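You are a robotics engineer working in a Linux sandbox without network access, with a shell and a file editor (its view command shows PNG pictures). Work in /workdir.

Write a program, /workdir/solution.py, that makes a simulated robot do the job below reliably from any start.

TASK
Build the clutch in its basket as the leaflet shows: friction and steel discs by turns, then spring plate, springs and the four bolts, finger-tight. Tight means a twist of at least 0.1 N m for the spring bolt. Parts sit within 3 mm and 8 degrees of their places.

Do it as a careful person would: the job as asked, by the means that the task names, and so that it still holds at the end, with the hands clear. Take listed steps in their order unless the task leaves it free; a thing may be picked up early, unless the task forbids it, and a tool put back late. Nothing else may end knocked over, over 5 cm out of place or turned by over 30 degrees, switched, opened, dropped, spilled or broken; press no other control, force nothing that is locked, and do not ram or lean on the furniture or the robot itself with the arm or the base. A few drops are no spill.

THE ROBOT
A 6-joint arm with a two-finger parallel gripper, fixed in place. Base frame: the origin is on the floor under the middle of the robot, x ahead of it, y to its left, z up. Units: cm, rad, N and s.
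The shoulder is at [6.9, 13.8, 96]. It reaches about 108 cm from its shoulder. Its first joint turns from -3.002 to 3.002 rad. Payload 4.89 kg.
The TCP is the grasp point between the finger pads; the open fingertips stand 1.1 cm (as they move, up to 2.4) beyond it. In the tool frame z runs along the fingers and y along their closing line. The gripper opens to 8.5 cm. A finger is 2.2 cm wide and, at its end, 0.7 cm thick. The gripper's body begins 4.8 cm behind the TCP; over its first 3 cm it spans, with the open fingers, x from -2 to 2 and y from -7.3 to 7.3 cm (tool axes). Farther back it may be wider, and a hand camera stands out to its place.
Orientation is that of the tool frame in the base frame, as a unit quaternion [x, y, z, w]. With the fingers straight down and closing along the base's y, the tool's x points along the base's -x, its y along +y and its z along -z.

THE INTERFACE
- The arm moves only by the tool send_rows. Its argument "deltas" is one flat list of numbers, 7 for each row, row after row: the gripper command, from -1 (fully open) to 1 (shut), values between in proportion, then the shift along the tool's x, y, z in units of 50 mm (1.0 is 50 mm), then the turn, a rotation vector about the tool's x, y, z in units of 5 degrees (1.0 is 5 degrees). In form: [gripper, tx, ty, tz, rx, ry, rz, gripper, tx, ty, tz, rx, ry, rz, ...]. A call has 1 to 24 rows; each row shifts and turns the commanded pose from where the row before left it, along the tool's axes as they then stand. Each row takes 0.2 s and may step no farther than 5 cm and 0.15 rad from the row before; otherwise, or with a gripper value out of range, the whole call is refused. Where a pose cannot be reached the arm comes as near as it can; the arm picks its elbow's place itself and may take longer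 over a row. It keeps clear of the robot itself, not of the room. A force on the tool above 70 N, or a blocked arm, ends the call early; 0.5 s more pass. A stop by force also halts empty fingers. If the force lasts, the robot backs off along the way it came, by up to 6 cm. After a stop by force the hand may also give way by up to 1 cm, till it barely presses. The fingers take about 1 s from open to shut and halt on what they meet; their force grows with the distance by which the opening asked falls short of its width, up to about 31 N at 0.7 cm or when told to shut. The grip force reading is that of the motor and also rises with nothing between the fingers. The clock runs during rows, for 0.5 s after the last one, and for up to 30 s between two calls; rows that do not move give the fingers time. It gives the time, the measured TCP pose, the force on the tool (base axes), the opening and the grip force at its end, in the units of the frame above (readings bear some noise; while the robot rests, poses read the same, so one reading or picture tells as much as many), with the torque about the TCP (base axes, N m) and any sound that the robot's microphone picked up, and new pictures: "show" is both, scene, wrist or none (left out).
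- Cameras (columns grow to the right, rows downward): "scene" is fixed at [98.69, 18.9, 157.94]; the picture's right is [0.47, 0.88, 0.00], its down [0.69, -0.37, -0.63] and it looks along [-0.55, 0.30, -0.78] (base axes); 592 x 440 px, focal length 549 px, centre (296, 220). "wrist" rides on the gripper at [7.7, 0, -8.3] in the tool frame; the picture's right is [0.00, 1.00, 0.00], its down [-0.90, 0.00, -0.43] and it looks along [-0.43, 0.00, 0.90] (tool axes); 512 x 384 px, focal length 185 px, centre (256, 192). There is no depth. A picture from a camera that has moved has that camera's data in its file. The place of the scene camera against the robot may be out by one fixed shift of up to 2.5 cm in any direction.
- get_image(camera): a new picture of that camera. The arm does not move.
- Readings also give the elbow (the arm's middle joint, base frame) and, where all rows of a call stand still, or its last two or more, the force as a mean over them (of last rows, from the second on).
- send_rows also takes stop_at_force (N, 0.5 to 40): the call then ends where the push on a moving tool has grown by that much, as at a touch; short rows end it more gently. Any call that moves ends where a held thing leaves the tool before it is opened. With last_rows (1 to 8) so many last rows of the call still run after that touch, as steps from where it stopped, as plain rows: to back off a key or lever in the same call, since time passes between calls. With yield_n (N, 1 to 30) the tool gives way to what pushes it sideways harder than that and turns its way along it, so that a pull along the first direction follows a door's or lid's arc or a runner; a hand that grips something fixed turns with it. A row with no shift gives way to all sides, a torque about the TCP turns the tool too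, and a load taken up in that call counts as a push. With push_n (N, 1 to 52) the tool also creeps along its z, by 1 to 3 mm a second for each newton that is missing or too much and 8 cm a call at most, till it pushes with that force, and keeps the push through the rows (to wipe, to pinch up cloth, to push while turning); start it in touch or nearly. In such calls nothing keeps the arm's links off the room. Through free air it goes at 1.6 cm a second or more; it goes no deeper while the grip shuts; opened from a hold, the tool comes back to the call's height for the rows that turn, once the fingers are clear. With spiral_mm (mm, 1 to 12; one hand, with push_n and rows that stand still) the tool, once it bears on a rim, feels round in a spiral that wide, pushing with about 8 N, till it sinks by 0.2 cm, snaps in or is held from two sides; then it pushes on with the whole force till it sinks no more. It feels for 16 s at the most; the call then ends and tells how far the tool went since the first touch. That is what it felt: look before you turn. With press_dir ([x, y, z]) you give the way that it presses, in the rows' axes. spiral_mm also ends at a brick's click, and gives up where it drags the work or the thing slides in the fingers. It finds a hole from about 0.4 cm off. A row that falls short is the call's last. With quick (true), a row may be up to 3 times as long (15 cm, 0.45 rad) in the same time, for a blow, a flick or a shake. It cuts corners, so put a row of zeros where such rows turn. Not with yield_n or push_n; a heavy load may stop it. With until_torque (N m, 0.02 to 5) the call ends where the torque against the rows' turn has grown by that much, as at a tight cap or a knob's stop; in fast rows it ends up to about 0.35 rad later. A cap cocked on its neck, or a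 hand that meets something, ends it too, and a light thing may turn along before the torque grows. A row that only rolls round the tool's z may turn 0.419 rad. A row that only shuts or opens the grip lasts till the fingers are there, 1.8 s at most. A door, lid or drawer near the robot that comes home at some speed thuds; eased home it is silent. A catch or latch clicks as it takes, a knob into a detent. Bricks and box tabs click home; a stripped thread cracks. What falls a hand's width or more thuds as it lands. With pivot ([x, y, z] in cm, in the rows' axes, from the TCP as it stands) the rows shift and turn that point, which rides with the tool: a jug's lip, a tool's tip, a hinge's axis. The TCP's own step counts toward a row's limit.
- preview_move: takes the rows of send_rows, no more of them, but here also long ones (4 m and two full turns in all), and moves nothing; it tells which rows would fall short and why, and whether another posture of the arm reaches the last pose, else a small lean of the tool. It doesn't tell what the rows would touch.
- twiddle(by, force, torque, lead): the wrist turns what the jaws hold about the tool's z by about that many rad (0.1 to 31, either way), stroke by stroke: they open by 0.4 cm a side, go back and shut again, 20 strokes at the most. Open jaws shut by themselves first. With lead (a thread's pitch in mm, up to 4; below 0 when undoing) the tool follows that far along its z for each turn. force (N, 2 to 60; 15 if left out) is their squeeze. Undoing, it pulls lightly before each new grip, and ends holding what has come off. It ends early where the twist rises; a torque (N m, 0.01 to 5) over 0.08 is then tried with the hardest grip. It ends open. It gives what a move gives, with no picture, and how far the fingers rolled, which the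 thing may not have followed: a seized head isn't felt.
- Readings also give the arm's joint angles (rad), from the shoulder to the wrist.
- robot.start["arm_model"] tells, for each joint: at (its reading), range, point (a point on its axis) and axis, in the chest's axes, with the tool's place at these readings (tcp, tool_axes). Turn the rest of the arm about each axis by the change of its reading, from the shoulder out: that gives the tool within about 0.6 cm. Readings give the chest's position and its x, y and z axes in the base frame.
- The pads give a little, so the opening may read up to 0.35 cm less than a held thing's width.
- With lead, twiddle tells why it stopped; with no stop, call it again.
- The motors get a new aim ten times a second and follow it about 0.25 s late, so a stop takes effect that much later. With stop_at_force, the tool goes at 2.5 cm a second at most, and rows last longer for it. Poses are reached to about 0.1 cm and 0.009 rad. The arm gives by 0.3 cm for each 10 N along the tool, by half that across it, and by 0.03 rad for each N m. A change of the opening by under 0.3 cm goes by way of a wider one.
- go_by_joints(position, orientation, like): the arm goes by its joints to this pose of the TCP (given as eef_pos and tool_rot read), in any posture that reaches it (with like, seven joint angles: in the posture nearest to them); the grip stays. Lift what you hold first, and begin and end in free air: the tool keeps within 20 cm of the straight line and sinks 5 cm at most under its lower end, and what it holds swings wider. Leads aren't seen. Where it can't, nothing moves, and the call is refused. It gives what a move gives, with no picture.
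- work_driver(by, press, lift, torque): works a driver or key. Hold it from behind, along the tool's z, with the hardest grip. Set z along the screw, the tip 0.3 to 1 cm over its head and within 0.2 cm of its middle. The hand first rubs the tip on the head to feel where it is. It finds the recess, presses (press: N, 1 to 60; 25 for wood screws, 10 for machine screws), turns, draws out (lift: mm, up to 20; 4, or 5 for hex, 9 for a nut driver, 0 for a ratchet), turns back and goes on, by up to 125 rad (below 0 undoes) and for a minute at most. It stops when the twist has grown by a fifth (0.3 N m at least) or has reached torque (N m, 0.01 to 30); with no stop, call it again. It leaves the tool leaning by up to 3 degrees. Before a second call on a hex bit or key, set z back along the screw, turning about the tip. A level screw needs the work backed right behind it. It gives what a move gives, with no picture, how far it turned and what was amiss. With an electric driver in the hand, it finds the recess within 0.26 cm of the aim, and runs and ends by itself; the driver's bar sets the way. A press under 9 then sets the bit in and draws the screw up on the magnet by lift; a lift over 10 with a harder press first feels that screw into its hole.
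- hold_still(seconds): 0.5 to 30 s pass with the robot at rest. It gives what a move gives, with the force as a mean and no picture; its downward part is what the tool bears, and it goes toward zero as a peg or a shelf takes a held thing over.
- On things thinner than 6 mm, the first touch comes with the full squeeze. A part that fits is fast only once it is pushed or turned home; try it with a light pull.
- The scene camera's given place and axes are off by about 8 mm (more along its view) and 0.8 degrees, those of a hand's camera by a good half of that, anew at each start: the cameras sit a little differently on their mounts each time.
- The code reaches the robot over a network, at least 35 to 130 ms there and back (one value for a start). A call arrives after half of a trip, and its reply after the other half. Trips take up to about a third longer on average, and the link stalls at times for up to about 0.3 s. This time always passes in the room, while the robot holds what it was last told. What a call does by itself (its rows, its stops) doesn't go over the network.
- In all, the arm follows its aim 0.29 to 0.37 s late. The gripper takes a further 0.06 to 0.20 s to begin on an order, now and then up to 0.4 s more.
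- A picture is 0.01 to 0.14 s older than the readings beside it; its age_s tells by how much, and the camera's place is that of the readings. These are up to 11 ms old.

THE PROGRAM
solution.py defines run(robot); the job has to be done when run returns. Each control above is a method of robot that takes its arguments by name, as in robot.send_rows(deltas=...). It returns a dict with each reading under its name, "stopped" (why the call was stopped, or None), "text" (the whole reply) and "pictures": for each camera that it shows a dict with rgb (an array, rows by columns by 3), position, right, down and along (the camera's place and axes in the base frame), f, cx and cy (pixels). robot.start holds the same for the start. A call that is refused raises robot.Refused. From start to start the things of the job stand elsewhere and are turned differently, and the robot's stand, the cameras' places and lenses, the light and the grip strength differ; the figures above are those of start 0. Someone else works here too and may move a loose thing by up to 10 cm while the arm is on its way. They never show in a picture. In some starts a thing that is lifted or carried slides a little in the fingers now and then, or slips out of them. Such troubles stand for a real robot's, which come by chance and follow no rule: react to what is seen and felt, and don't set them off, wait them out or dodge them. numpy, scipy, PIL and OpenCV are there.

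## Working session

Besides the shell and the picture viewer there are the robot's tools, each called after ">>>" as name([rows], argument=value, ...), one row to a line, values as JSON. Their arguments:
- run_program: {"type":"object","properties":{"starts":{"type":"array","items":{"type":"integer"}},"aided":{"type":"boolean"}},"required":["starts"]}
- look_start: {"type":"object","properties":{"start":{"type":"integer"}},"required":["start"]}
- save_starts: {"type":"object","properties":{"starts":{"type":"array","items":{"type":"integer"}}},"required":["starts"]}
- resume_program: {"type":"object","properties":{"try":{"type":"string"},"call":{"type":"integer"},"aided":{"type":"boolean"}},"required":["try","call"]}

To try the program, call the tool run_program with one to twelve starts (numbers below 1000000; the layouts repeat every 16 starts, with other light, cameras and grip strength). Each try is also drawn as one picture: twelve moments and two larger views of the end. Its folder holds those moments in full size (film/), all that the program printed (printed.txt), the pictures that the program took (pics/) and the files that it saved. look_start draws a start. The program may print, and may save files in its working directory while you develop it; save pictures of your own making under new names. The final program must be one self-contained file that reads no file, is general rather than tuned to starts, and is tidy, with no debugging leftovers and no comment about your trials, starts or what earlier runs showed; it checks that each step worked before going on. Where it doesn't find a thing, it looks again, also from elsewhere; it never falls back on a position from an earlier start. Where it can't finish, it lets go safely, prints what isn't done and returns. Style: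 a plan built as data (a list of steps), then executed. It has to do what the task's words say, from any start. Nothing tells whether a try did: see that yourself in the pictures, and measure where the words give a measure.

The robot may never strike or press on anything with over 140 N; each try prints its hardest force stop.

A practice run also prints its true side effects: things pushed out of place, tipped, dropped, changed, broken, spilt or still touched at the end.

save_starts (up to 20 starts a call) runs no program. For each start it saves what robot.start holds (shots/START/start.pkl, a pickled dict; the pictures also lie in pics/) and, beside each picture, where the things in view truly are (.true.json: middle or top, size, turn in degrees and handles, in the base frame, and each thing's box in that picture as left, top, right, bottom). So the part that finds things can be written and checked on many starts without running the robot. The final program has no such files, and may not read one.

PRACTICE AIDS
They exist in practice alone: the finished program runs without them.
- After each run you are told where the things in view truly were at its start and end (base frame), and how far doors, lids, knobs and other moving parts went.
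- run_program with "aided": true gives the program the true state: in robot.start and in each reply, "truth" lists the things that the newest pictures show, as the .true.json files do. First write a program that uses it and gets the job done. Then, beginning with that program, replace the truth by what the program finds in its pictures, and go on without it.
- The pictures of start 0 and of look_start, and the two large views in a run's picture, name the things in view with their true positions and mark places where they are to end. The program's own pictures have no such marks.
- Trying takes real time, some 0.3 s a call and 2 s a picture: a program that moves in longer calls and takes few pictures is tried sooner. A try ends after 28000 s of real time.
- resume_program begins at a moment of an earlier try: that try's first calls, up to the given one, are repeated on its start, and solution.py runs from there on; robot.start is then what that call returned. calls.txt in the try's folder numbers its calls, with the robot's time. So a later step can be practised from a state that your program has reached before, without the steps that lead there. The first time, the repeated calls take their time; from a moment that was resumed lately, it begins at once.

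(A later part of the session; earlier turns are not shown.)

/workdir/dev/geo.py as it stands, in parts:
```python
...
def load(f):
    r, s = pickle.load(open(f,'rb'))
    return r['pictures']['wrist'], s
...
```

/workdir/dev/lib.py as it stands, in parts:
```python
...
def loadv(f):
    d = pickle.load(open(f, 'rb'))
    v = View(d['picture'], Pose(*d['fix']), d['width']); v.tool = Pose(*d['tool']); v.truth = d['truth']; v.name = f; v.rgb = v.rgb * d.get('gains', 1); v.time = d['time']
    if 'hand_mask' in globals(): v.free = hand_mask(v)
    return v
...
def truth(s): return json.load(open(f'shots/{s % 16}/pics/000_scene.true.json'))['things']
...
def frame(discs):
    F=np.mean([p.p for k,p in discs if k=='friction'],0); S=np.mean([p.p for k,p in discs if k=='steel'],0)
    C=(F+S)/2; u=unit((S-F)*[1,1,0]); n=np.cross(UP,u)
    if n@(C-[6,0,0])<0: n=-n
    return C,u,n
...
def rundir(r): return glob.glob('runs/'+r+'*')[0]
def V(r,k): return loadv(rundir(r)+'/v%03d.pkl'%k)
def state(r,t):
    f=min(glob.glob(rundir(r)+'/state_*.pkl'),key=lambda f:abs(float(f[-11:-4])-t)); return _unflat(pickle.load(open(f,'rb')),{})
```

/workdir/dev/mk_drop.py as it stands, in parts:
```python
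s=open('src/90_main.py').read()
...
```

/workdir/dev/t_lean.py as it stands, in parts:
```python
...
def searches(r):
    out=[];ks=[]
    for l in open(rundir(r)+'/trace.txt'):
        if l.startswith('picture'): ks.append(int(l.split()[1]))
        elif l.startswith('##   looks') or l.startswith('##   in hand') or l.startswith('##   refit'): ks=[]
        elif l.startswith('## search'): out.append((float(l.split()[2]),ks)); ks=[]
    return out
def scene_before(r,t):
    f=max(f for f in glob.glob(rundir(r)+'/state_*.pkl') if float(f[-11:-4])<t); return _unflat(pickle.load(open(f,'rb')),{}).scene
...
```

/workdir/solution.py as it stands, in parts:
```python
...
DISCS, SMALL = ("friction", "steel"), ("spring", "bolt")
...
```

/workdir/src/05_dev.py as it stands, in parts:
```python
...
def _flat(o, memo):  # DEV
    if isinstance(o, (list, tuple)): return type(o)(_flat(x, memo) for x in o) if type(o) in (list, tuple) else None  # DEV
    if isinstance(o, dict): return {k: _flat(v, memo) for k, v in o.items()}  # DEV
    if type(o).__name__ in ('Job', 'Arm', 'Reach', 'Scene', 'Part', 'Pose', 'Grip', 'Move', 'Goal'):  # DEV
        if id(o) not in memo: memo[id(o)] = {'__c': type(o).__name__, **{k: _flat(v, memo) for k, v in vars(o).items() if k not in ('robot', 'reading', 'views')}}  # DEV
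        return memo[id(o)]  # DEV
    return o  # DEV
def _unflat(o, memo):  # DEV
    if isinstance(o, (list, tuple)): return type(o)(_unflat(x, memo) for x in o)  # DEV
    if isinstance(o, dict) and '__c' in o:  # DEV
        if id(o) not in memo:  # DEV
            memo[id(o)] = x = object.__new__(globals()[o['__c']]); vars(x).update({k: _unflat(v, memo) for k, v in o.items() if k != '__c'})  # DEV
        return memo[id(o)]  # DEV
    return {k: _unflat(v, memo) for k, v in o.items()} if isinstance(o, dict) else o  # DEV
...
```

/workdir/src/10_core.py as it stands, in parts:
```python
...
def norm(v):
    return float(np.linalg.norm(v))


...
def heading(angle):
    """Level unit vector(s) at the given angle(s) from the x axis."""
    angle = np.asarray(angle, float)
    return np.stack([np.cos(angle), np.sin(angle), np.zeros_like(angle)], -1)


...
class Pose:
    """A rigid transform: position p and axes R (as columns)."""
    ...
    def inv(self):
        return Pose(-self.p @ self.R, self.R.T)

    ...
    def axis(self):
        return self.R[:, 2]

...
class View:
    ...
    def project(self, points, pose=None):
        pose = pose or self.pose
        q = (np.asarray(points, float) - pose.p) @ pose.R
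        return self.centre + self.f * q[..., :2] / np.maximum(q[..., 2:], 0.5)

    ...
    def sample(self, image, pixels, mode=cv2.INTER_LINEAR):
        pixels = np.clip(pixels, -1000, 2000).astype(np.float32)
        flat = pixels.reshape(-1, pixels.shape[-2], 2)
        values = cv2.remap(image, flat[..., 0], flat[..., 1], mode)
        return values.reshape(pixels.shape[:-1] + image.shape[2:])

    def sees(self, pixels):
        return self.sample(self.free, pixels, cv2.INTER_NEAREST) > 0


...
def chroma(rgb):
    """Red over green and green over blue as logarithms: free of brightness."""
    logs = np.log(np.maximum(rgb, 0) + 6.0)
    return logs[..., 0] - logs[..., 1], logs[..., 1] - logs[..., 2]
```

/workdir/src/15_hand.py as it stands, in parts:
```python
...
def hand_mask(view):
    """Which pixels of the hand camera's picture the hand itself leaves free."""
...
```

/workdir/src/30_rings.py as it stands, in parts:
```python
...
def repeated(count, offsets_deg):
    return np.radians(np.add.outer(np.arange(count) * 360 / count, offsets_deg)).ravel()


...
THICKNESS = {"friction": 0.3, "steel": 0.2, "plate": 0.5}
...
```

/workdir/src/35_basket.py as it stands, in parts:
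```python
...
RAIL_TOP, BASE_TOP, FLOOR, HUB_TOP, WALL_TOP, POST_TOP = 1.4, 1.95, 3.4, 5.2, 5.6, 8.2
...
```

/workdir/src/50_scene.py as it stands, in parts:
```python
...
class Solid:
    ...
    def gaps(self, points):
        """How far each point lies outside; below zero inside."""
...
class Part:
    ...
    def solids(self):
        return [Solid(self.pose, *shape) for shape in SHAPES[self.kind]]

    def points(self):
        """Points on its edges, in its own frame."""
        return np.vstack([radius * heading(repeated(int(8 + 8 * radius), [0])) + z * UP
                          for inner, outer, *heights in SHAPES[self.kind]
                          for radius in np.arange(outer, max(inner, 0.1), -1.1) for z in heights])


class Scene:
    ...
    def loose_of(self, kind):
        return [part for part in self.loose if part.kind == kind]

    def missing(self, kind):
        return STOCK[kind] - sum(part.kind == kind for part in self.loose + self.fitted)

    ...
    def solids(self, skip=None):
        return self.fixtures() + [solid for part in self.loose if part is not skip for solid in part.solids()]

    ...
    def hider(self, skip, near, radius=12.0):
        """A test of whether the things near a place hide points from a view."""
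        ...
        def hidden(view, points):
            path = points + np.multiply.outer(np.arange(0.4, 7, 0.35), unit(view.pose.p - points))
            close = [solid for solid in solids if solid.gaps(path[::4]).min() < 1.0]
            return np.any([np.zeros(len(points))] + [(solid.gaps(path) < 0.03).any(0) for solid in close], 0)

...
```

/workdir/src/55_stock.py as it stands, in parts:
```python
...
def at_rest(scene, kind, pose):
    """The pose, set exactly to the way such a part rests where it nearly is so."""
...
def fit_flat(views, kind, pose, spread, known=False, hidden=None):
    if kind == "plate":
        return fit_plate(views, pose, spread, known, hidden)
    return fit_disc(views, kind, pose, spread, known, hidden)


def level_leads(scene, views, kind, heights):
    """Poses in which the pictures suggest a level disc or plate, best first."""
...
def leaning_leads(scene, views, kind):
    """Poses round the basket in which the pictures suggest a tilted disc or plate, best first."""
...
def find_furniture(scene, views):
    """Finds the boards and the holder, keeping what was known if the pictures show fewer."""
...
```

```bash
cd /workdir && cat dev/lib.py dev/t_lean.py dev/t_stock.py dev/mk_drop.py dev/f.sh dev/build.py; cat src/35_basket.py
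```

```text
import sys, glob, pickle, json, time, os
sys.path.insert(0, 'dev')
from mont import montage
def TRACE(*a): pass
def LOG(*a): print(*a)
def KEEP(*a): pass
def SAVE(*a): pass
exec(''.join(l for l in open('src/05_dev.py').read().split('def _flat')[1].join(['def _flat','']).split('def SAVE')[0]))
for _f in sorted(glob.glob('src/[1-8]*.py')): exec(compile(open(_f).read(), _f, 'exec'))
def loadv(f):
    d = pickle.load(open(f, 'rb'))
    v = View(d['picture'], Pose(*d['fix']), d['width']); v.tool = Pose(*d['tool']); v.truth = d['truth']; v.name = f; v.rgb = v.rgb * d.get('gains', 1); v.time = d['time']
    if 'hand_mask' in globals(): v.free = hand_mask(v)
    return v
def loadrun(r): return [loadv(f) for f in sorted(glob.glob(r + '/v*.pkl'))]
def bgr(im): return np.ascontiguousarray(np.clip(im, 0, 255).astype(np.uint8)[:, :, ::-1])
def truth(s): return json.load(open(f'shots/{s % 16}/pics/000_scene.true.json'))['things']
RUNS = {int(r.split('start')[1]): r for r in glob.glob('runs/00[78]_*')}
def survey(s):
    vs=loadrun(RUNS[s]); p,R,h,discs=pickle.load(open('dev/cals.pkl','rb'))[s]
    for v in vs: v.fix=Pose(p,R); v.free=hand_mask(v)
    return vs,h,[(k,Pose(p,R)) for k,p,R in discs]
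def frame(discs):
    F=np.mean([p.p for k,p in discs if k=='friction'],0); S=np.mean([p.p for k,p in discs if k=='steel'],0)
    C=(F+S)/2; u=unit((S-F)*[1,1,0]); n=np.cross(UP,u)
    if n@(C-[6,0,0])<0: n=-n
    return C,u,n
def draw(im,v,pts,col=(0,255,0),sc=1,off=(0,0)):
    for q in v.project(pts).reshape(-1,2):
        x,y=(q-off+0.5)*sc-0.5
        if -5<x<im.shape[1]+5 and -5<y<im.shape[0]+5: cv2.circle(im,(int(round(x*16)),int(round(y*16))),12,col,-1,cv2.LINE_AA,4)
def zoom(v,point,half=60,sc=4,pts=(),cols=((0,255,0),(0,0,255),(255,0,255),(255,255,0))):
    c=np.rint(v.project(point)).astype(int)
    im=cv2.copyMakeBorder(bgr(v.rgb),600,600,600,600,0); c=np.clip(c,-400,900)
    im=cv2.resize(im[c[1]-half+600:c[1]+half+600,c[0]-half+600:c[0]+half+600],None,fx=sc,fy=sc,interpolation=cv2.INTER_CUBIC)
    for p,col in zip(pts,cols): draw(im,v,p,col,sc,c-half)
    return im
def basket_of(s): return Pose(*pickle.load(open('dev/baskets.pkl','rb'))[s])
def survey2(s):
    vs,h,discs=survey(s); B=basket_of(s); g=grey_gains(vs,B)
    for v in vs: v.rgb=v.rgb*g
    return vs,h,discs,B
def taxis(t): return t['tilt']

def rundir(r): return glob.glob('runs/'+r+'*')[0]
def V(r,k): return loadv(rundir(r)+'/v%03d.pkl'%k)
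def state(r,t):
    f=min(glob.glob(rundir(r)+'/state_*.pkl'),key=lambda f:abs(float(f[-11:-4])-t)); return _unflat(pickle.load(open(f,'rb')),{})
exec(open('dev/lib.py').read())
if '-v' in sys.argv: TRACE=print
def searches(r):
    out=[];ks=[]
    for l in open(rundir(r)+'/trace.txt'):
        if l.startswith('picture'): ks.append(int(l.split()[1]))
        elif l.startswith('##   looks') or l.startswith('##   in hand') or l.startswith('##   refit'): ks=[]
        elif l.startswith('## search'): out.append((float(l.split()[2]),ks)); ks=[]
    return out
def scene_before(r,t):
    f=max(f for f in glob.glob(rundir(r)+'/state_*.pkl') if float(f[-11:-4])<t); return _unflat(pickle.load(open(f,'rb')),{}).scene
if __name__=='__main__':
  a=[x for x in sys.argv[1:] if x[0]!='-']
  for r,T in zip(a[::2],a[1::2]):
    t,ks=min(searches(r),key=lambda s:abs(s[0]-float(T))); sc=scene_before(r,t); vs=[V(r,k) for k in ks]
    t0=time.time(); take_stock(sc,vs); print(r,t,len(ks),round(time.time()-t0,1),{k:sc.missing(k) for k in STOCK})
    for p in sc.loose:
        if p.kind in FLAT and (p.pose.tilt>0.01 or p.kind=='plate'): print('    ',p.kind,sc.frame.inv()(p.pose.p).round(1),round(math.degrees(p.pose.tilt)),p in sc.strays())
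exec(open('dev/lib.py').read())
NAMES={'friction':'friction disc','steel':'toothed steel disc','plate':'spring plate','spring':'clutch spring','bolt':'spring bolt'}
if '-v' in sys.argv: TRACE=print
def scene_of(s):
    vs,h,discs,B=survey2(s); sc=Scene(B,np.array([6.9,13.8,96])); fl=[Pose(*x) for x in pickle.load(open('dev/flat.pkl','rb'))[s]]
    sc.boards=[sc.aligned(p,PI/2) for p in fl[:2]]; sc.holders=[sc.aligned(fl[2],PI)]
    return sc,vs
if __name__=='__main__':
  for s in [int(a) for a in sys.argv[1:] if a[0]!='-'] or sorted(RUNS):
    sc,vs=scene_of(s); T=truth(s); t0=time.time()
    take_stock(sc,vs)
    pickle.dump(_flat(sc,{}),open(f'dev/scene_{s}.pkl','wb'))
    off=np.median([p.pose.p[:2]-min((t for t in T if t['name']==NAMES[p.kind]),key=lambda t:norm(p.pose.p-t['centre']))['centre'][:2] for p in sc.loose],0)
    print(s,{k:sum(p.kind==k for p in sc.loose) for k in STOCK},round(time.time()-t0),off.round(2))
    for p in sc.loose:
        t=min((t for t in T if t['name']==NAMES[p.kind]),key=lambda t:norm(p.pose.p-t['centre']))
        c=p.pose([0,0,{'friction':-.15,'steel':-.1,'plate':.55,'spring':0,'bolt':-.05}[p.kind]]); e=c-t['centre']-[*off,sc.z-74]
        dy=math.degrees(wrap(p.pose.yaw-math.radians(t['yaw']),PITCH[p.kind])) if p.kind in PITCH else 0
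        if np.abs(e).max()>.19 or abs(math.degrees(p.pose.tilt)-t['tilt'])>5 or abs(dy)>3: print('     ',p.kind,e.round(2),round(math.degrees(p.pose.tilt)),t['tilt'],round(dy,1))
s=open('src/90_main.py').read()
s+='''
_poise=Job.poise
_drops=[]
def poise(self,pose,rise):
    arm=self.arm
    if not hasattr(Job,'rng'): Job.rng=np.random.default_rng(int(abs(arm.eye.p[0])*1e5)+SEED)
    kind=self.move.part.kind
    if kind in KINDS and self.move.goal.use=='basket' and _drops.count(kind)<KINDS[kind] and Job.rng.random()<0.5:
        _drops.append(kind)
        goal=arm.within_reach(pose.raised(rise) @ self.held.inv())
        d=(arm.aim.p-goal.p)*[1,1,0]
        off=unit(d)*min(norm(d),Job.rng.uniform(0,12))
        self.travel(goal.moved(off).raised(1.0))
        LOG('DROP',kind,self.scene.frame.inv()(arm.pose(self.held.p)).round(1))
        arm.set_grip(arm.width+0.8)
        arm.go(arm.aim,rest=3)
        raise Trouble('injected drop')
    _poise(self,pose,rise)
Job.poise=poise
'''
import sys
s+=f'SEED={sys.argv[1]}\nKINDS={sys.argv[2]}\n'
open('dev/main_drop.py','w').write(s)
f () 
{ 
    grep "^##" runs/$1*/trace.txt | cut -c4- | grep -vE "^  (free)" | awk -v a=$2 -v b=$3 '/^plan|^search/{t=$2} t>=a && t<=b {printf "%s%s", (/^  / ? " |" : "\n"), $0}' | sed 's/  */ /g;s/the tool went since the first touch//g;s/spiral_mm/sp/g;s/ lean 0 0 tilt 0 \[\]//;s/the twist at the wrist rose to the torque asked for/TQ/g;s/ None//g;s/twiddle/tw/g' | cut -c1-${4:-600}
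}
"""build.py [main] [--resume run time] [--final]"""
import sys,glob,re
a=sys.argv[1:]
main=a[0] if a and not a[0].startswith('--') else None
fs=sorted(glob.glob('/workdir/src/*.py'))
if main: fs=[f for f in fs if '/9' not in f]+[main]
s=''.join(open(f).read() for f in fs)
if '--resume' in a:
    run,t=a[a.index('--resume')+1:][:2]; run=glob.glob('/workdir/runs/'+run+'*')[0]
    f=min(glob.glob(run+'/state_*.pkl'),key=lambda f:abs(float(f[-11:-4])-float(t))); t=float(f[-11:-4])
    s=s.replace('RESUME = None','RESUME = '+repr(open(f,'rb').read()))
    calls=[l.split() for l in open(run+'/calls.txt')]; c=min(calls,key=lambda c:abs(float(c[1])-t))
    print('resume',run.split('/')[-1],'call',c[0],c[1],'state',t)
if '--final' in a:
    s=''.join(l for l in s.splitlines(True) if not l.rstrip().endswith('# DEV'))
open('/workdir/solution.py','w').write(s); compile(s,'solution.py','exec'); print(len(s.splitlines()),'lines')


# ---------------------------------------------------------------- the basket (origin: on the bench under its axis)

RAIL_TOP, BASE_TOP, FLOOR, HUB_TOP, WALL_TOP, POST_TOP = 1.4, 1.95, 3.4, 5.2, 5.6, 8.2
POSTS = 2.6 * heading(PI / 4 + np.arange(4) * PI / 2)
OUTLINES["posts"] = Outline(*[circle(radius, repeated(12, [0]), POST_TOP, radius < 0.4, post[:2])
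                              for post in POSTS for radius in (0.31, 0.5)], bright=True)
OUTLINES["basket"] = Outline(circle(3.27, repeated(48, [0]), HUB_TOP, hole=True),
                             (OUTLINES["posts"].points, OUTLINES["posts"].normals), bright=True)


def log_grey(rgb):
    return np.log(np.maximum(rgb.mean(-1), 0) + 6.0)


def post_scores(view, grid, z):
    """How much each cell looks like the top of a post: a bright ring round a dark hole."""
    rgb, seen = grid.rectify(view, z)
    grey = cv2.GaussianBlur(log_grey(rgb), (0, 0), 0.05 / grid.step)
    pad = int(0.5 / grid.step) + 1
    padded = np.pad(grey, pad, "edge")
    corners = np.rint(heading(np.arange(12) * PI / 6)[:, :2] * 0.41 / grid.step).astype(int) + pad
    rises = [np.clip(padded[y:y + grid.n, x:x + grid.n] - grey, -0.2, 0.4) for x, y in corners]
    return seen * np.sort(rises, 0)[:8].mean(0) / 0.4


def spot_basket(views, near, half, bench):
    """The likeliest pose of the four posts, as (score, pose)."""
    grid = Grid(near, half + 3, 0.1)
    score = sum(cv2.dilate(np.maximum(post_scores(view, grid, bench + POST_TOP), 0), np.ones((3, 3))) for view in views)
    best, size = (-1.0, None), grid.n - 60
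    for yaw in np.arange(0, PI / 2, 0.04):
        corners = np.rint(level([0, 0, 0], yaw)(POSTS)[:, :2] / grid.step).astype(int) + 30
        four = np.sqrt([score[y:y + size, x:x + size] for x, y in corners]).mean(0) ** 2 / len(views)
        row, column = np.unravel_index(four.argmax(), four.shape)
        if four[row, column] > best[0]:
            best = float(four[row, column]), level(grid.point(column + 30, row + 30, bench), yaw)
    return best


def fit_basket(views, pose):
    """The basket's pose, with its x axis on a slot, and the share of its edges that were met."""
    pose, share = fit_outline(views, OUTLINES["basket"], pose, (0.3, 0.3, 0.1, 1e-5, 1e-5, 0.1), (2, 1.5, 1.2, 1))
    slot = pose.yaw + harmonic(views, pose.raised(WALL_TOP), 6, [5.55], lambda rgb: -log_grey(rgb))
    return min((pose, pose.spun(PI / 2)), key=lambda p: abs(wrap(p.yaw - slot, PI / 3))), share


def grey_gains(views, basket):
    """Gains of red, green and blue that make the basket's bare metal grey."""
    points = basket(np.multiply.outer([1.5, 2.5, 3.5, 4.5], heading(np.arange(36) * PI / 18)) + FLOOR * UP)
    colours = np.vstack([v.sample(v.rgb, v.project(points))[v.sees(v.project(points))] for v in views])
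    return np.median(colours[:, 1:2] / np.maximum(colours, 1), 0).astype(np.float32)
```

```bash
cd /workdir && ls runs | tr '\n' ' ' && cat > dev/t_fits.py <<'EOF'
exec(open('dev/t_lean.py').read().split("if __name__")[0])
import copy
def survey_of(r):
    fs=sorted(glob.glob(rundir(r)+'/v*.pkl')); st=state(r,0)
    vs=[loadv(f) for f in fs[:8]]
    for v in vs: v.fix=st.arm.fix; v.rgb=v.rgb*st.arm.gains; v.free=hand_mask(v)
    sc=st.scene; sc.loose=[]; sc.fitted=[]
    return sc,vs
OUT=[]
def find_flat(scene, views, kind, leads, least):
    def is_new(pose):
        return (all(norm(pose.p - part.pose.p) > 2.5 for part in scene.loose_of(kind))
                and all(norm(pose.p - part.pose.p) > 0.6 for part in scene.fitted))
    fits = []; t0=time.time()
    for n,lead in enumerate(list(filter(is_new, leads))[:24]):
        near = sorted(views, key=lambda view: norm(view.pose.p - lead.p))[:5]
        fits.append(fit_flat(near, kind, lead, (0.6, 0.6, 0.5, 0.2, 0.2), hidden=scene.hider(None, lead.p)))
        OUT.append(dict(kind=kind,n=n,stage=1 if least==0.55 else 2,lead=(lead.p,lead.R),pose=(fits[-1][0].p,fits[-1][0].R),share=fits[-1][1],loose=_flat(scene.loose,{})))
    for pose, share in sorted(fits, key=lambda fit: -fit[1]):
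        if share > least and scene.missing(kind) and is_new(pose):
            scene.loose.append(Part(kind, at_rest(scene, kind, pose)))
def case(name):
    if '@' in name:
        r,T=name.split('@'); t,ks=min(searches(r),key=lambda s:abs(s[0]-float(T))); return scene_before(r,t),[V(r,k) for k in ks]
    return survey_of(name)
if __name__=='__main__':
  os.makedirs('dev/fits',exist_ok=True); SMALL_=SMALL
  for name in sys.argv[1:]:
    sc,vs=case(name); OUT.clear(); t0=time.time()
    find_furniture(sc,vs); sc.loose=[]
    for kind in filter(sc.missing, FLAT):
        find_flat(sc, vs, kind, level_leads(sc, vs, kind, [RAIL_TOP + THICKNESS[kind]]), 0.55)
    m1={k:sc.missing(k) for k in FLAT}; t1=time.time()
    for kind in filter(sc.missing, FLAT):
        leads = level_leads(sc, vs, kind, [0.5, 1.8, 2.8, 4.2, 5.9, 7.2, 8.5])[:12]
        find_flat(sc, vs, kind, leads + leaning_leads(sc, vs, kind), 0.3 if kind == "plate" else 0.5)
    pickle.dump((OUT,_flat(sc,{})),open('dev/fits/'+name+'.pkl','wb'))
    print(name,m1,{k:sc.missing(k) for k in FLAT},round(t1-t0),round(time.time()-t1),flush=True)
EOF
A=$(ls runs | grep -E '^(022|023|027)_' | tr '\n' ' '); B=$(ls runs | grep -E '^(031|032)_' | tr '\n' ' ')
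(OMP_NUM_THREADS=1 python3 dev/t_fits.py $A > /tmp/fa.txt 2>&1 &) ; OMP_NUM_THREADS=1 timeout 570 python3 dev/t_fits.py $B 032_start72@206 032_start72@327 032_start74@98 032_start74@189 032_start71@387 032_start71@462 > /tmp/fb.txt 2>&1; cat /tmp/fa.txt /tmp/fb.txt
```

```text
002_start5 003_start0 004_start0 005_start0 006_start0 007_start12 007_start14 007_start5 008_start17 008_start18 008_start19 008_start20 008_start23 008_start24 008_start26 008_start27 008_start31 009_start15 010_start15 011_start15 012_start15 013_start15 014_start11 014_start6 015_start2 015_start4 015_start5 016_start32 016_start33 016_start35 016_start39 016_start40 016_start42 017_start32 018_start32 019_start32 020_start40 021_start40 022_start41 022_start43 022_start44 022_start45 022_start46 022_start47 023_start48 023_start49 023_start50 023_start51 023_start54 023_start57 024_start48 025_start48 026_start48 026_start54 027_start52 027_start53 027_start55 027_start56 027_start58 027_start60 028_start52 028_start53 028_start60 029_start60 030_start60 031_start64 031_start65 031_start70 031_start75 032_start66 032_start67 032_start71 032_start72 032_start73 032_start74 022_start41 {'plate': 1, 'friction': 0, 'steel': 0} {'plate': 0, 'friction': 0, 'steel': 0} 4 12
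022_start43 {'plate': 0, 'friction': 0, 'steel': 0} {'plate': 0, 'friction': 0, 'steel': 0} 4 0
022_start44 {'plate': 0, 'friction': 0, 'steel': 0} {'plate': 0, 'friction': 0, 'steel': 0} 3 0
022_start45 {'plate': 0, 'friction': 0, 'steel': 1} {'plate': 0, 'friction': 0, 'steel': 0} 3 12
022_start46 {'plate': 0, 'friction': 0, 'steel': 0} {'plate': 0, 'friction': 0, 'steel': 0} 4 0
022_start47 {'plate': 0, 'friction': 0, 'steel': 0} {'plate': 0, 'friction': 0, 'steel': 0} 4 0
023_start48 {'plate': 0, 'friction': 0, 'steel': 0} {'plate': 0, 'friction': 0, 'steel': 0} 3 0
023_start49 {'plate': 0, 'friction': 0, 'steel': 0} {'plate': 0, 'friction': 0, 'steel': 0} 4 0
023_start50 {'plate': 0, 'friction': 0, 'steel': 0} {'plate': 0, 'friction': 0, 'steel': 0} 4 0
023_start51 {'plate': 0, 'friction': 0, 'steel': 0} {'plate': 0, 'friction': 0, 'steel': 0} 3 0
023_start54 {'plate': 0, 'friction': 0, 'steel': 0} {'plate': 0, 'friction': 0, 'steel': 0} 4 0
023_start57 {'plate': 1, 'friction': 0, 'steel': 0} {'plate': 0, 'friction': 0, 'steel': 0} 4 12
027_start52 {'plate': 0, 'friction': 0, 'steel': 0} {'plate': 0, 'friction': 0, 'steel': 0} 4 0
027_start53 {'plate': 0, 'friction': 0, 'steel': 1} {'plate': 0, 'friction': 0, 'steel': 1} 5 12
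027_start55 {'plate': 0, 'friction': 0, 'steel': 0} {'plate': 0, 'friction': 0, 'steel': 0} 3 0
027_start56 {'plate': 0, 'friction': 0, 'steel': 0} {'plate': 0, 'friction': 0, 'steel': 0} 3 0
027_start58 {'plate': 0, 'friction': 0, 'steel': 0} {'plate': 0, 'friction': 0, 'steel': 0} 4 0
027_start60 {'plate': 0, 'friction': 0, 'steel': 1} {'plate': 0, 'friction': 0, 'steel': 0} 3 12
031_start64 {'plate': 0, 'friction': 0, 'steel': 0} {'plate': 0, 'friction': 0, 'steel': 0} 4 0
031_start65 {'plate': 0, 'friction': 0, 'steel': 0} {'plate': 0, 'friction': 0, 'steel': 0} 4 0
031_start70 {'plate': 0, 'friction': 0, 'steel': 0} {'plate': 0, 'friction': 0, 'steel': 0} 4 0
031_start75 {'plate': 0, 'friction': 0, 'steel': 1} {'plate': 0, 'friction': 0, 'steel': 1} 4 12
032_start66 {'plate': 0, 'friction': 0, 'steel': 0} {'plate': 0, 'friction': 0, 'steel': 0} 4 0
032_start67 {'plate': 0, 'friction': 0, 'steel': 0} {'plate': 0, 'friction': 0, 'steel': 0} 4 0
032_start71 {'plate': 0, 'friction': 0, 'steel': 0} {'plate': 0, 'friction': 0, 'steel': 0} 4 0
032_start72 {'plate': 0, 'friction': 0, 'steel': 0} {'plate': 0, 'friction': 0, 'steel': 0} 4 0
032_start73 {'plate': 1, 'friction': 0, 'steel': 0} {'plate': 0, 'friction': 0, 'steel': 0} 4 11
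032_start74 {'plate': 0, 'friction': 0, 'steel': 0} {'plate': 0, 'friction': 0, 'steel': 0} 4 0
032_start72@206 {'plate': 0, 'friction': 0, 'steel': 1} {'plate': 0, 'friction': 0, 'steel': 0} 4 14
032_start72@327 {'plate': 1, 'friction': 0, 'steel': 1} {'plate': 0, 'friction': 0, 'steel': 0} 3 25
032_start74@98 {'plate': 0, 'friction': 1, 'steel': 0} {'plate': 0, 'friction': 0, 'steel': 0} 3 13
032_start74@189 {'plate': 0, 'friction': 2, 'steel': 0} {'plate': 0, 'friction': 0, 'steel': 0} 4 13
032_start71@387 {'plate': 0, 'friction': 0, 'steel': 1} {'plate': 0, 'friction': 0, 'steel': 0} 3 13
032_start71@462 {'plate': 0, 'friction': 0, 'steel': 1} {'plate': 0, 'friction': 0, 'steel': 0} 4 15
```

```bash
cd /workdir && cat > dev/t_feat.py <<'EOF'
exec(open('dev/t_fits.py').read().split("if __name__")[0])
TN={'friction':'friction disc','steel':'toothed steel disc','plate':'spring plate'}
def colours(views,kind,pose,hidden):
    feature=brownness if kind=='friction' else greyness
    out=[]
    for radii in ([3.5,4.6] if kind=='plate' else [4.45,4.85], [5.9]):
        pts=pose(np.multiply.outer(radii,heading(repeated(36,[0]))).reshape(-1,3)); vals=[]
        for v in views:
            px=v.project(pts); ok=v.sees(px)&~hidden(v,pts)
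            vals.append(feature(sum(chroma(v.sample(v.rgb,px)))/2)[ok])
        vals=np.concatenate(vals); out.append((round(float(vals.mean()),2) if len(vals) else None,len(vals)))
    return out
for f in sorted(glob.glob('dev/fits/*.pkl')):
    name=os.path.basename(f)[:-4]; fits,sc=pickle.load(open(f,'rb')); sc=_unflat(sc,{})
    if not any(x['stage']==2 for x in fits): continue
    _,vs=case(name); print(name); seen=[]
    for x in sorted(fits,key=lambda x:-x['share']):
        if x['stage']!=2 or x['share']<0.3: continue
        pose=Pose(*x['pose']); kind=x['kind']; sc.loose=_unflat(x['loose'],{})
        if any(norm(pose.p-q.p)<0.4 and q.axis@pose.axis>0.99 for q in seen): continue
        if any(norm(pose.p-q.pose.p)<2.5 for q in sc.loose_of(kind)): continue
        seen.append(pose)
        near=sorted(vs,key=lambda v:norm(v.pose.p-pose.p))[:5]
        pts=pose(Part(kind,pose).points()); gaps=np.min([s.gaps(pts) for s in sc.solids()],0)
        lab=''
        if '@' not in name:
            t=min((t for t in truth(int(name.split('start')[1])) if t['name']==TN[kind]),key=lambda t:norm(pose.p-t['centre']))
            lab=f"err {norm(pose([0,0,.55 if kind=='plate' else -.1])-t['centre']):.1f} tilt {t['tilt']}"
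        print('   ',kind,x['n'],sc.frame.inv()(pose.p).round(1),round(math.degrees(pose.tilt)),'sh',round(x['share'],2),colours(near,kind,pose,sc.hider(None,pose.p)),'gap',gaps.min().round(2),lab)
EOF
python3 dev/t_feat.py
```

```text
Traceback (most recent call last):
  File "/workdir/dev/t_feat.py", line 1, in <module>
    exec(open('dev/t_fits.py').read().split("if __name__")[0])
    ~~~~^^^^^^^^^^^^^^^^^^^^^^^^^^^^^^^^^^^^^^^^^^^^^^^^^^^^^^
  File "<string>", line 1
    exec(open('dev/t_lean.py').read().split("
                                            ^
SyntaxError: unterminated string literal (detected at line 1)
```

```bash
cd /workdir && sed -i "1s/.*/exec(open('dev\/t_fits.py').read().rsplit('if __name__',1)[0])/" dev/t_feat.py && python3 dev/t_feat.py
```

```text
022_start41
    plate 1 [24.7  0.3  2. ] 10 sh 0.82 [(0.99, 288), (0.16, 144)] gap -0.04 err 0.2 tilt 10
    plate 0 [24.8  0.2  2.4] 13 sh 0.48 [(0.95, 288), (0.25, 144)] gap 0.16 err 0.5 tilt 10
    plate 4 [-0.  -0.4  7.1] 8 sh 0.45 [(0.74, 309), (0.31, 156)] gap -0.4 err 25.3 tilt 10
    plate 5 [ 0.1 -0.3  6.3] 0 sh 0.41 [(0.78, 308), (0.39, 159)] gap -0.28 err 25.1 tilt 10
    plate 21 [-19.8 -26.3   8.3] 36 sh 0.41 [(0.79, 120), (0.6, 66)] gap 4.82 err 52.7 tilt 10
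    plate 20 [-1.1 -0.9  8.2] 30 sh 0.39 [(0.69, 304), (0.26, 149)] gap -0.32 err 26.9 tilt 10
    plate 3 [24.1 -0.3  3.1] 5 sh 0.32 [(0.76, 286), (0.14, 136)] gap 0.73 err 1.5 tilt 10
022_start45
    steel 2 [10.6 10.7  9.1] 46 sh 0.62 [(0.54, 39), (0.4, 37)] gap 4.44 err 14.8 tilt 0
    steel 22 [12.2 10.9  6.4] 84 sh 0.49 [(0.59, 68), (0.36, 45)] gap 1.27 err 13.0 tilt 0
    steel 15 [13.9 10.6  6.4] 90 sh 0.48 [(0.32, 84), (0.4, 49)] gap 1.19 err 12.1 tilt 0
    steel 16 [10.6 12.6  7.4] 63 sh 0.45 [(0.49, 81), (0.56, 56)] gap 2.65 err 15.6 tilt 0
    steel 14 [11.4  9.9 10.4] 50 sh 0.42 [(0.49, 65), (0.49, 51)] gap 4.87 err 14.6 tilt 0
    steel 8 [12.   9.8  9.7] 36 sh 0.4 [(0.47, 64), (0.46, 52)] gap 4.76 err 13.8 tilt 0
    steel 0 [11.6 10.7  9.6] 34 sh 0.39 [(0.5, 63), (0.48, 44)] gap 5.2 err 14.6 tilt 0
    steel 12 [13.1 10.6  9. ] 41 sh 0.38 [(0.56, 53), (0.59, 41)] gap 4.34 err 13.5 tilt 0
    steel 9 [10.9 11.1  9.1] 52 sh 0.37 [(0.59, 28), (0.25, 30)] gap 4.3 err 14.9 tilt 0
    steel 10 [ 18.3 -22.6   9.1] 65 sh 0.34 [(0.19, 60), (0.16, 32)] gap 3.37 err 11.5 tilt 0
    steel 11 [ 18.9 -22.9   8.1] 85 sh 0.33 [(0.23, 70), (0.2, 34)] gap 2.42 err 11.1 tilt 0
    steel 3 [11.6 10.3 10.3] 41 sh 0.32 [(0.48, 58), (0.44, 42)] gap 5.41 err 14.8 tilt 0
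    steel 17 [12.6 10.  10. ] 48 sh 0.31 [(0.5, 64), (0.48, 48)] gap 4.92 err 14.0 tilt 0
    steel 23 [11.8  9.2 10.5] 79 sh 0.31 [(0.53, 48), (0.51, 33)] gap 4.74 err 14.1 tilt 0
023_start57
    plate 1 [24.7  0.3  2. ] 10 sh 0.9 [(1.0, 288), (0.14, 144)] gap -0.03 err 0.2 tilt 10
    plate 2 [24.7  0.3  2.1] 5 sh 0.52 [(0.86, 288), (0.09, 144)] gap -0.1 err 0.2 tilt 10
    plate 19 [-0.6 -1.8  5.7] 38 sh 0.48 [(0.79, 265), (0.42, 140)] gap -0.7 err 25.7 tilt 10
    plate 4 [0.2 0.  6.6] 7 sh 0.47 [(0.76, 317), (0.39, 164)] gap -0.2 err 24.9 tilt 10
    plate 8 [-32.5 -31.6   2.7] 28 sh 0.46 [(0.89, 58), (0.87, 18)] gap -0.13 err 65.7 tilt 10
    plate 21 [-0.9 -0.5  7.2] 20 sh 0.46 [(0.74, 333), (0.33, 167)] gap -0.42 err 26.2 tilt 10
    plate 0 [24.8  0.2  2.6] 14 sh 0.45 [(0.93, 288), (0.26, 144)] gap 0.22 err 0.7 tilt 10
    plate 18 [-0.4 -1.1  6.8] 21 sh 0.42 [(0.76, 314), (0.34, 167)] gap -0.27 err 25.6 tilt 10
    plate 20 [-1.2 -0.7  8.2] 30 sh 0.42 [(0.71, 335), (0.3, 163)] gap -0.32 err 26.8 tilt 10
    plate 16 [ 0.2 -0.4  7.1] 12 sh 0.4 [(0.76, 331), (0.34, 164)] gap -0.43 err 24.9 tilt 10
    plate 3 [24.1 -0.5  3.3] 5 sh 0.32 [(0.73, 288), (0.15, 144)] gap 0.92 err 1.6 tilt 10
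027_start53
    steel 1 [ 17.9 -21.2  10.7] 49 sh 0.32 [(0.43, 92), (0.35, 48)] gap 5.07 err 11.4 tilt 0
    steel 3 [ 18.5 -21.6   8.4] 37 sh 0.31 [(0.22, 87), (0.2, 46)] gap 3.54 err 9.8 tilt 0
027_start60
    steel 2 [-0.5 -0.5  6.2] 6 sh 0.52 [(0.74, 324), (0.34, 171)] gap -0.09 err 19.5 tilt 0
    steel 5 [-1.4 -0.7  6.8] 32 sh 0.51 [(0.72, 276), (0.34, 166)] gap -0.02 err 20.4 tilt 0
    steel 3 [-0.  -1.4  6.8] 28 sh 0.47 [(0.69, 285), (0.32, 173)] gap 0.04 err 19.2 tilt 0
    steel 13 [-1.  -0.4  7.3] 24 sh 0.47 [(0.73, 330), (0.32, 166)] gap -0.13 err 20.2 tilt 0
    steel 14 [-0.2 -1.1  7.3] 23 sh 0.47 [(0.68, 342), (0.28, 173)] gap 0.01 err 19.5 tilt 0
    steel 0 [-0.6 -0.8  6.8] 19 sh 0.46 [(0.73, 337), (0.26, 173)] gap -0.16 err 19.7 tilt 0
    steel 9 [12.4 15.8  7. ] 9 sh 0.44 [(0.83, 94), (0.68, 50)] gap 5.96 err 18.5 tilt 0
    steel 4 [ 14.7 -16.5   6.6] 75 sh 0.39 [(0.38, 160), (0.09, 79)] gap -0.09 err 6.3 tilt 0
    steel 20 [13.3 -8.   2.5] 15 sh 0.33 [(0.28, 258), (0.21, 128)] gap -0.2 err 8.9 tilt 0
    steel 19 [ 19.3 -21.1   6.6] 73 sh 0.33 [(0.21, 110), (0.24, 48)] gap 0.49 err 7.7 tilt 0
    steel 23 [12.2 10.6 10.3] 60 sh 0.32 [(0.62, 41), (0.34, 40)] gap 4.91 err 15.7 tilt 0
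    steel 10 [15.   7.6  9.6] 72 sh 0.32 [(0.54, 100), (0.42, 55)] gap 3.57 err 12.2 tilt 0
031_start75
    steel 0 [ 16.9 -21.7   9.5] 60 sh 0.38 [(0.25, 69), (0.23, 39)] gap 3.53 err 9.6 tilt 0
    steel 21 [ 20.2 -25.    8.4] 45 sh 0.38 [(0.52, 29), (0.28, 16)] gap 4.05 err 11.0 tilt 0
    steel 20 [ 17.5 -19.5   7.2] 34 sh 0.37 [(0.24, 151), (0.28, 73)] gap 2.72 err 6.5 tilt 0
    steel 6 [ 19.  -21.2   7.3] 66 sh 0.36 [(0.28, 76), (0.22, 36)] gap 0.87 err 7.4 tilt 0
    steel 12 [ 20.3 -21.2   6.5] 39 sh 0.36 [(0.25, 76), (0.27, 35)] gap 2.11 err 6.9 tilt 0
    steel 14 [ 19.5 -24.8   8.3] 12 sh 0.33 [(0.3, 31), (0.32, 22)] gap 5.46 err 10.7 tilt 0
    steel 13 [ 20.6 -20.6   5.9] 28 sh 0.33 [(0.26, 80), (0.27, 37)] gap 1.85 err 6.2 tilt 0
    steel 1 [ 21.1 -20.9   5.8] 40 sh 0.31 [(0.26, 77), (0.22, 36)] gap 1.02 err 6.5 tilt 0
032_start71@387
    steel 1 [ 8.8 -1.9  3.6] 34 sh 0.93 [(0.81, 278), (0.22, 130)] gap -0.04 
    steel 3 [ 9.  -1.9  3.6] 43 sh 0.55 [(0.67, 264), (0.4, 107)] gap -0.29 
    steel 8 [ 9.7 -2.7  5.1] 50 sh 0.44 [(0.66, 198), (0.24, 98)] gap 0.35 
    steel 6 [ 9.6 -2.4  4.8] 41 sh 0.41 [(0.69, 198), (0.26, 106)] gap 0.65 
    steel 2 [ 9.1 -1.8  4.4] 21 sh 0.41 [(0.57, 264), (0.25, 127)] gap -0.06 
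    steel 12 [ 9.3 -2.2  4.9] 32 sh 0.4 [(0.55, 247), (0.25, 123)] gap 0.52 
    steel 17 [ 9.3 -2.3  4.7] 16 sh 0.38 [(0.56, 259), (0.25, 125)] gap -0.1 
    steel 9 [ 9.3 -2.   5.2] 23 sh 0.35 [(0.54, 250), (0.26, 123)] gap 0.41 
    steel 18 [ 9.  -2.2  4.3] 30 sh 0.33 [(0.5, 240), (0.27, 116)] gap -0.16 
    steel 13 [ 15.3 -17.2   7.2] 23 sh 0.32 [(0.52, 105), (0.15, 61)] gap 2.69 
032_start71@462
    steel 5 [ 8.8 -1.9  3.6] 34 sh 0.89 [(0.84, 298), (0.25, 147)] gap -0.05 
    steel 6 [ 9.2 -2.   4.1] 44 sh 0.43 [(0.68, 298), (0.28, 129)] gap -0.28 
    steel 9 [ 7.9 -1.   2.3] 20 sh 0.41 [(0.67, 217), (0.25, 107)] gap -0.68 
    steel 15 [ 8.3 -1.6  2.7] 24 sh 0.4 [(0.7, 263), (0.27, 137)] gap -0.31 
    steel 12 [ 0.3 -2.8  5.5] 48 sh 0.4 [(0.66, 191), (0.38, 118)] gap -0.67 
    steel 21 [ 9.9 -2.9  5.7] 45 sh 0.37 [(0.53, 289), (0.23, 145)] gap 0.94 
    steel 22 [10.5 -3.2  6. ] 49 sh 0.34 [(0.48, 270), (0.27, 136)] gap 0.17 
    steel 19 [ 9.6 -3.1  5.2] 59 sh 0.34 [(0.52, 292), (0.25, 132)] gap -0.26 
    steel 13 [ 8.9 -2.1  4.1] 52 sh 0.32 [(0.64, 295), (0.39, 125)] gap -0.3 
    steel 18 [ 9.5 -2.3  5.7] 9 sh 0.32 [(0.42, 284), (0.37, 139)] gap 0.32 
    steel 11 [-12.5   6.1   9.6] 53 sh 0.31 [(0.37, 136), (0.33, 60)] gap 5.14 
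    steel 10 [ 7.2 -1.1  2.4] 11 sh 0.3 [(0.51, 184), (0.33, 87)] gap -0.71 
    steel 20 [18.1 11.2  5.8] 57 sh 0.3 [(0.58, 171), (0.51, 87)] gap 1.34 
032_start72@206
    steel 3 [ 8.4 -2.5  3.4] 38 sh 0.85 [(0.88, 282), (0.33, 118)] gap 0.03 
    steel 1 [ 8.6 -2.5  3.4] 47 sh 0.42 [(0.77, 281), (0.51, 126)] gap -0.57 
    steel 13 [ 15.8 -16.3   5.9] 78 sh 0.4 [(0.29, 132), (0.08, 58)] gap -0.05 
    steel 22 [ 13.3 -19.6   9.3] 57 sh 0.34 [(0.27, 72), (0.04, 36)] gap 3.44 
    steel 11 [ 14.7 -16.8   7.4] 27 sh 0.34 [(0.24, 120), (0.11, 67)] gap 2.67 
    steel 14 [ 15.8 -15.9   6.2] 80 sh 0.34 [(0.33, 136), (0.07, 65)] gap -0.08 
    steel 4 [ 8.9 -2.6  4.7] 27 sh 0.33 [(0.64, 260), (0.28, 125)] gap 0.37 
    steel 16 [ 15.4 -15.7   8.2] 16 sh 0.33 [(0.34, 134), (0.18, 70)] gap 4.99 
    steel 9 [ 15.6 -15.6   8. ] 75 sh 0.33 [(0.39, 127), (0.07, 64)] gap 1.44 
    steel 6 [ 9.3 -3.2  5.2] 26 sh 0.32 [(0.56, 254), (0.27, 123)] gap 0.23 
    steel 12 [ 9.  -2.9  4.3] 43 sh 0.32 [(0.61, 255), (0.25, 119)] gap 0.08 
    steel 10 [ 18.9 -16.    6.8] 44 sh 0.32 [(0.34, 119), (0.1, 63)] gap 1.53 
    steel 15 [ 15.  -17.2   6.7] 73 sh 0.31 [(0.26, 112), (0.09, 59)] gap 0.93 
    steel 19 [ 15.8 -15.4   8.2] 17 sh 0.31 [(0.37, 137), (0.19, 72)] gap 4.95 
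032_start72@327
    plate 19 [-17.  -27.3   4.8] 98 sh 0.82 [(0.62, 104), (0.51, 52)] gap -0.31 
    plate 22 [-15.7 -27.5   3.1] 98 sh 0.79 [(0.49, 135), (0.51, 66)] gap -2.0 
    steel 23 [ 18.4 -22.7   7.4] 83 sh 0.6 [(0.55, 195), (0.57, 96)] gap 1.06 
    plate 2 [37.6  2.3  1.9] 2 sh 0.46 [(0.98, 211), (0.32, 109)] gap -0.09 
    plate 9 [-37.1 -27.9   4.2] 51 sh 0.43 [(0.37, 46), (0.24, 21)] gap -0.17 
    steel 14 [-7.9 11.  10.3] 16 sh 0.36 [(0.68, 67), (0.62, 39)] gap 5.51 
    plate 11 [-41.4 -19.1   4.4] 7 sh 0.35 [(0.58, 72), (0.39, 30)] gap 1.71 
    steel 2 [-8.2 11.8  8.5] 11 sh 0.35 [(0.53, 96), (0.6, 61)] gap 4.26 
    steel 8 [-8.1 10.3  9.7] 20 sh 0.32 [(0.62, 83), (0.55, 53)] gap 3.57 
    steel 5 [-6.9  9.5  9.8] 23 sh 0.31 [(0.62, 95), (0.7, 63)] gap 3.23 
    steel 1 [-7.3 12.1 11.1] 20 sh 0.31 [(0.79, 63), (0.67, 39)] gap 7.5 
    steel 17 [-9.2 10.3  8.6] 8 sh 0.3 [(0.42, 94), (0.36, 55)] gap 4.49 
032_start73
    plate 1 [24.7  0.3  1.9] 10 sh 0.79 [(0.99, 288), (0.16, 144)] gap -0.08 err 0.2 tilt 10
    plate 16 [ 14.9 -27.2   2.2] 106 sh 0.68 [(0.53, 105), (0.56, 46)] gap -2.8 err 28.7 tilt 10
    plate 0 [24.8  0.2  2.6] 14 sh 0.44 [(0.92, 288), (0.25, 144)] gap 0.18 err 0.7 tilt 10
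    plate 4 [-0.2 -0.4  7. ] 7 sh 0.36 [(0.8, 325), (0.34, 164)] gap -0.4 err 25.4 tilt 10
    plate 7 [ 0.2 -0.2  6.3] 4 sh 0.36 [(0.81, 321), (0.43, 163)] gap -0.3 err 24.7 tilt 10
    plate 9 [-32.7 -22.    1.1] 67 sh 0.32 [(0.04, 67), (0.12, 35)] gap -3.86 err 61.1 tilt 10
    plate 14 [-20.8 -28.9   3.9] 8 sh 0.32 [(0.82, 139), (0.63, 73)] gap 2.75 err 54.2 tilt 10
    plate 5 [-0.5 -0.6  7.9] 2 sh 0.32 [(0.76, 328), (0.32, 162)] gap -0.29 err 25.8 tilt 10
    plate 21 [-19.2 -26.7   8.1] 36 sh 0.31 [(0.83, 112), (0.64, 72)] gap 4.67 err 52.1 tilt 10
032_start74@189
    friction 8 [ 0.3 -0.1  6.1] 23 sh 0.83 [(0.59, 271), (0.04, 107)] gap -0.19 
    friction 3 [-7.1  1.5  4.1] 40 sh 0.78 [(0.59, 310), (0.05, 155)] gap 0.1 
    friction 15 [ 0.5 -0.2  6.7] 14 sh 0.58 [(0.4, 277), (0.04, 135)] gap 0.06 
    friction 0 [ 0.1 -0.1  6. ] 2 sh 0.49 [(0.31, 276), (0.08, 141)] gap -0.09 
    friction 10 [-7.5  1.7  4.5] 45 sh 0.48 [(0.41, 305), (0.08, 155)] gap 0.07 
    friction 4 [-7.6  1.5  4.6] 43 sh 0.46 [(0.42, 305), (0.07, 154)] gap 0.14 
    friction 16 [-7.   1.3  4.2] 30 sh 0.46 [(0.39, 308), (0.04, 147)] gap -0.26 
    friction 23 [  3.  -24.2   6.4] 79 sh 0.44 [(0.31, 20), (0.19, 16)] gap -0.01 
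    friction 18 [-6.8  1.4  3.7] 31 sh 0.44 [(0.42, 302), (0.08, 148)] gap -0.43 
    friction 5 [ 0.2 -0.1  5.8] 13 sh 0.44 [(0.4, 275), (0.11, 107)] gap -0.2 
    friction 14 [ 0.4 -0.1  6.4] 32 sh 0.43 [(0.42, 256), (0.06, 97)] gap -0.25 
    friction 17 [ 0.9 -0.   6.4] 33 sh 0.43 [(0.37, 259), (0.07, 105)] gap -0.33 
    friction 20 [-6.3  1.2  4. ] 11 sh 0.42 [(0.32, 246), (0.07, 134)] gap -0.48 
    friction 11 [-7.9  2.   4.1] 58 sh 0.41 [(0.32, 304), (0.1, 150)] gap -0.81 
    friction 13 [-7.9  1.5  4.3] 56 sh 0.39 [(0.33, 296), (0.07, 148)] gap -0.51 
    friction 2 [ 0.1 -1.7  8.6] 4 sh 0.39 [(0.18, 255), (0.1, 125)] gap 0.01 
    friction 19 [-7.3  1.2  4.6] 35 sh 0.37 [(0.36, 305), (0.04, 154)] gap -0.05 
    friction 12 [-7.6  1.9  5.4] 41 sh 0.35 [(0.3, 302), (0.07, 152)] gap 0.52 
    friction 22 [-6.9  1.7  4.3] 29 sh 0.35 [(0.34, 293), (0.1, 147)] gap -0.2 
    friction 21 [ -9.9 -22.1   6.4] 67 sh 0.34 [(0.17, 91), (0.0, 43)] gap 0.56 
    friction 1 [ 0.1 -0.6  7. ] 4 sh 0.34 [(0.28, 276), (0.06, 137)] gap 0.83 
032_start74@98
    friction 1 [-7.1  1.5  4.1] 40 sh 0.83 [(0.52, 234), (0.01, 116)] gap 0.13 
    friction 7 [-6.8  1.5  3.7] 47 sh 0.62 [(0.43, 226), (0.07, 113)] gap -0.53 
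    friction 12 [-7.4  1.5  4.5] 35 sh 0.5 [(0.38, 229), (0.0, 117)] gap 0.1 
    friction 17 [-6.1  1.1  3. ] 46 sh 0.49 [(0.4, 182), (0.04, 95)] gap -1.27 
    friction 8 [-6.5 -0.4  6.4] 66 sh 0.44 [(0.23, 160), (0.07, 71)] gap -0.74 
    friction 5 [-6.4  1.5  3.4] 36 sh 0.44 [(0.29, 218), (0.04, 103)] gap -0.41 
    friction 3 [-6.6  1.4  3.5] 46 sh 0.42 [(0.4, 213), (0.04, 114)] gap -0.71 
    friction 6 [-5.9  0.8  4.4] 58 sh 0.38 [(0.3, 135), (0.04, 61)] gap -0.93 
    friction 18 [-7.8  1.7  5.3] 22 sh 0.38 [(0.25, 221), (0.06, 116)] gap 0.04 
    friction 9 [-15.1 -19.2   8.7] 80 sh 0.36 [(0.24, 158), (0.23, 72)] gap 1.42 
    friction 16 [-8.   1.4  5.9] 16 sh 0.36 [(0.28, 222), (0.03, 114)] gap 0.09 
    friction 20 [-15.9  -1.1   9.6] 78 sh 0.35 [(0.11, 133), (0.0, 72)] gap 2.63 
    friction 13 [-14.3 -19.9   9.1] 80 sh 0.33 [(0.23, 155), (0.14, 72)] gap 1.85 
    friction 22 [-7.9  1.8  6. ] 9 sh 0.33 [(0.23, 222), (0.03, 109)] gap -0.07 
    friction 23 [-14.6 -22.7   9.4] 67 sh 0.32 [(0.12, 110), (0.08, 55)] gap 2.55 
    friction 10 [-7.9 -1.6  8.4] 71 sh 0.32 [(0.25, 209), (0.07, 92)] gap -0.16 
    friction 21 [-15.4   0.5   9.6] 77 sh 0.3 [(0.09, 131), (0.01, 70)] gap 2.72 
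```

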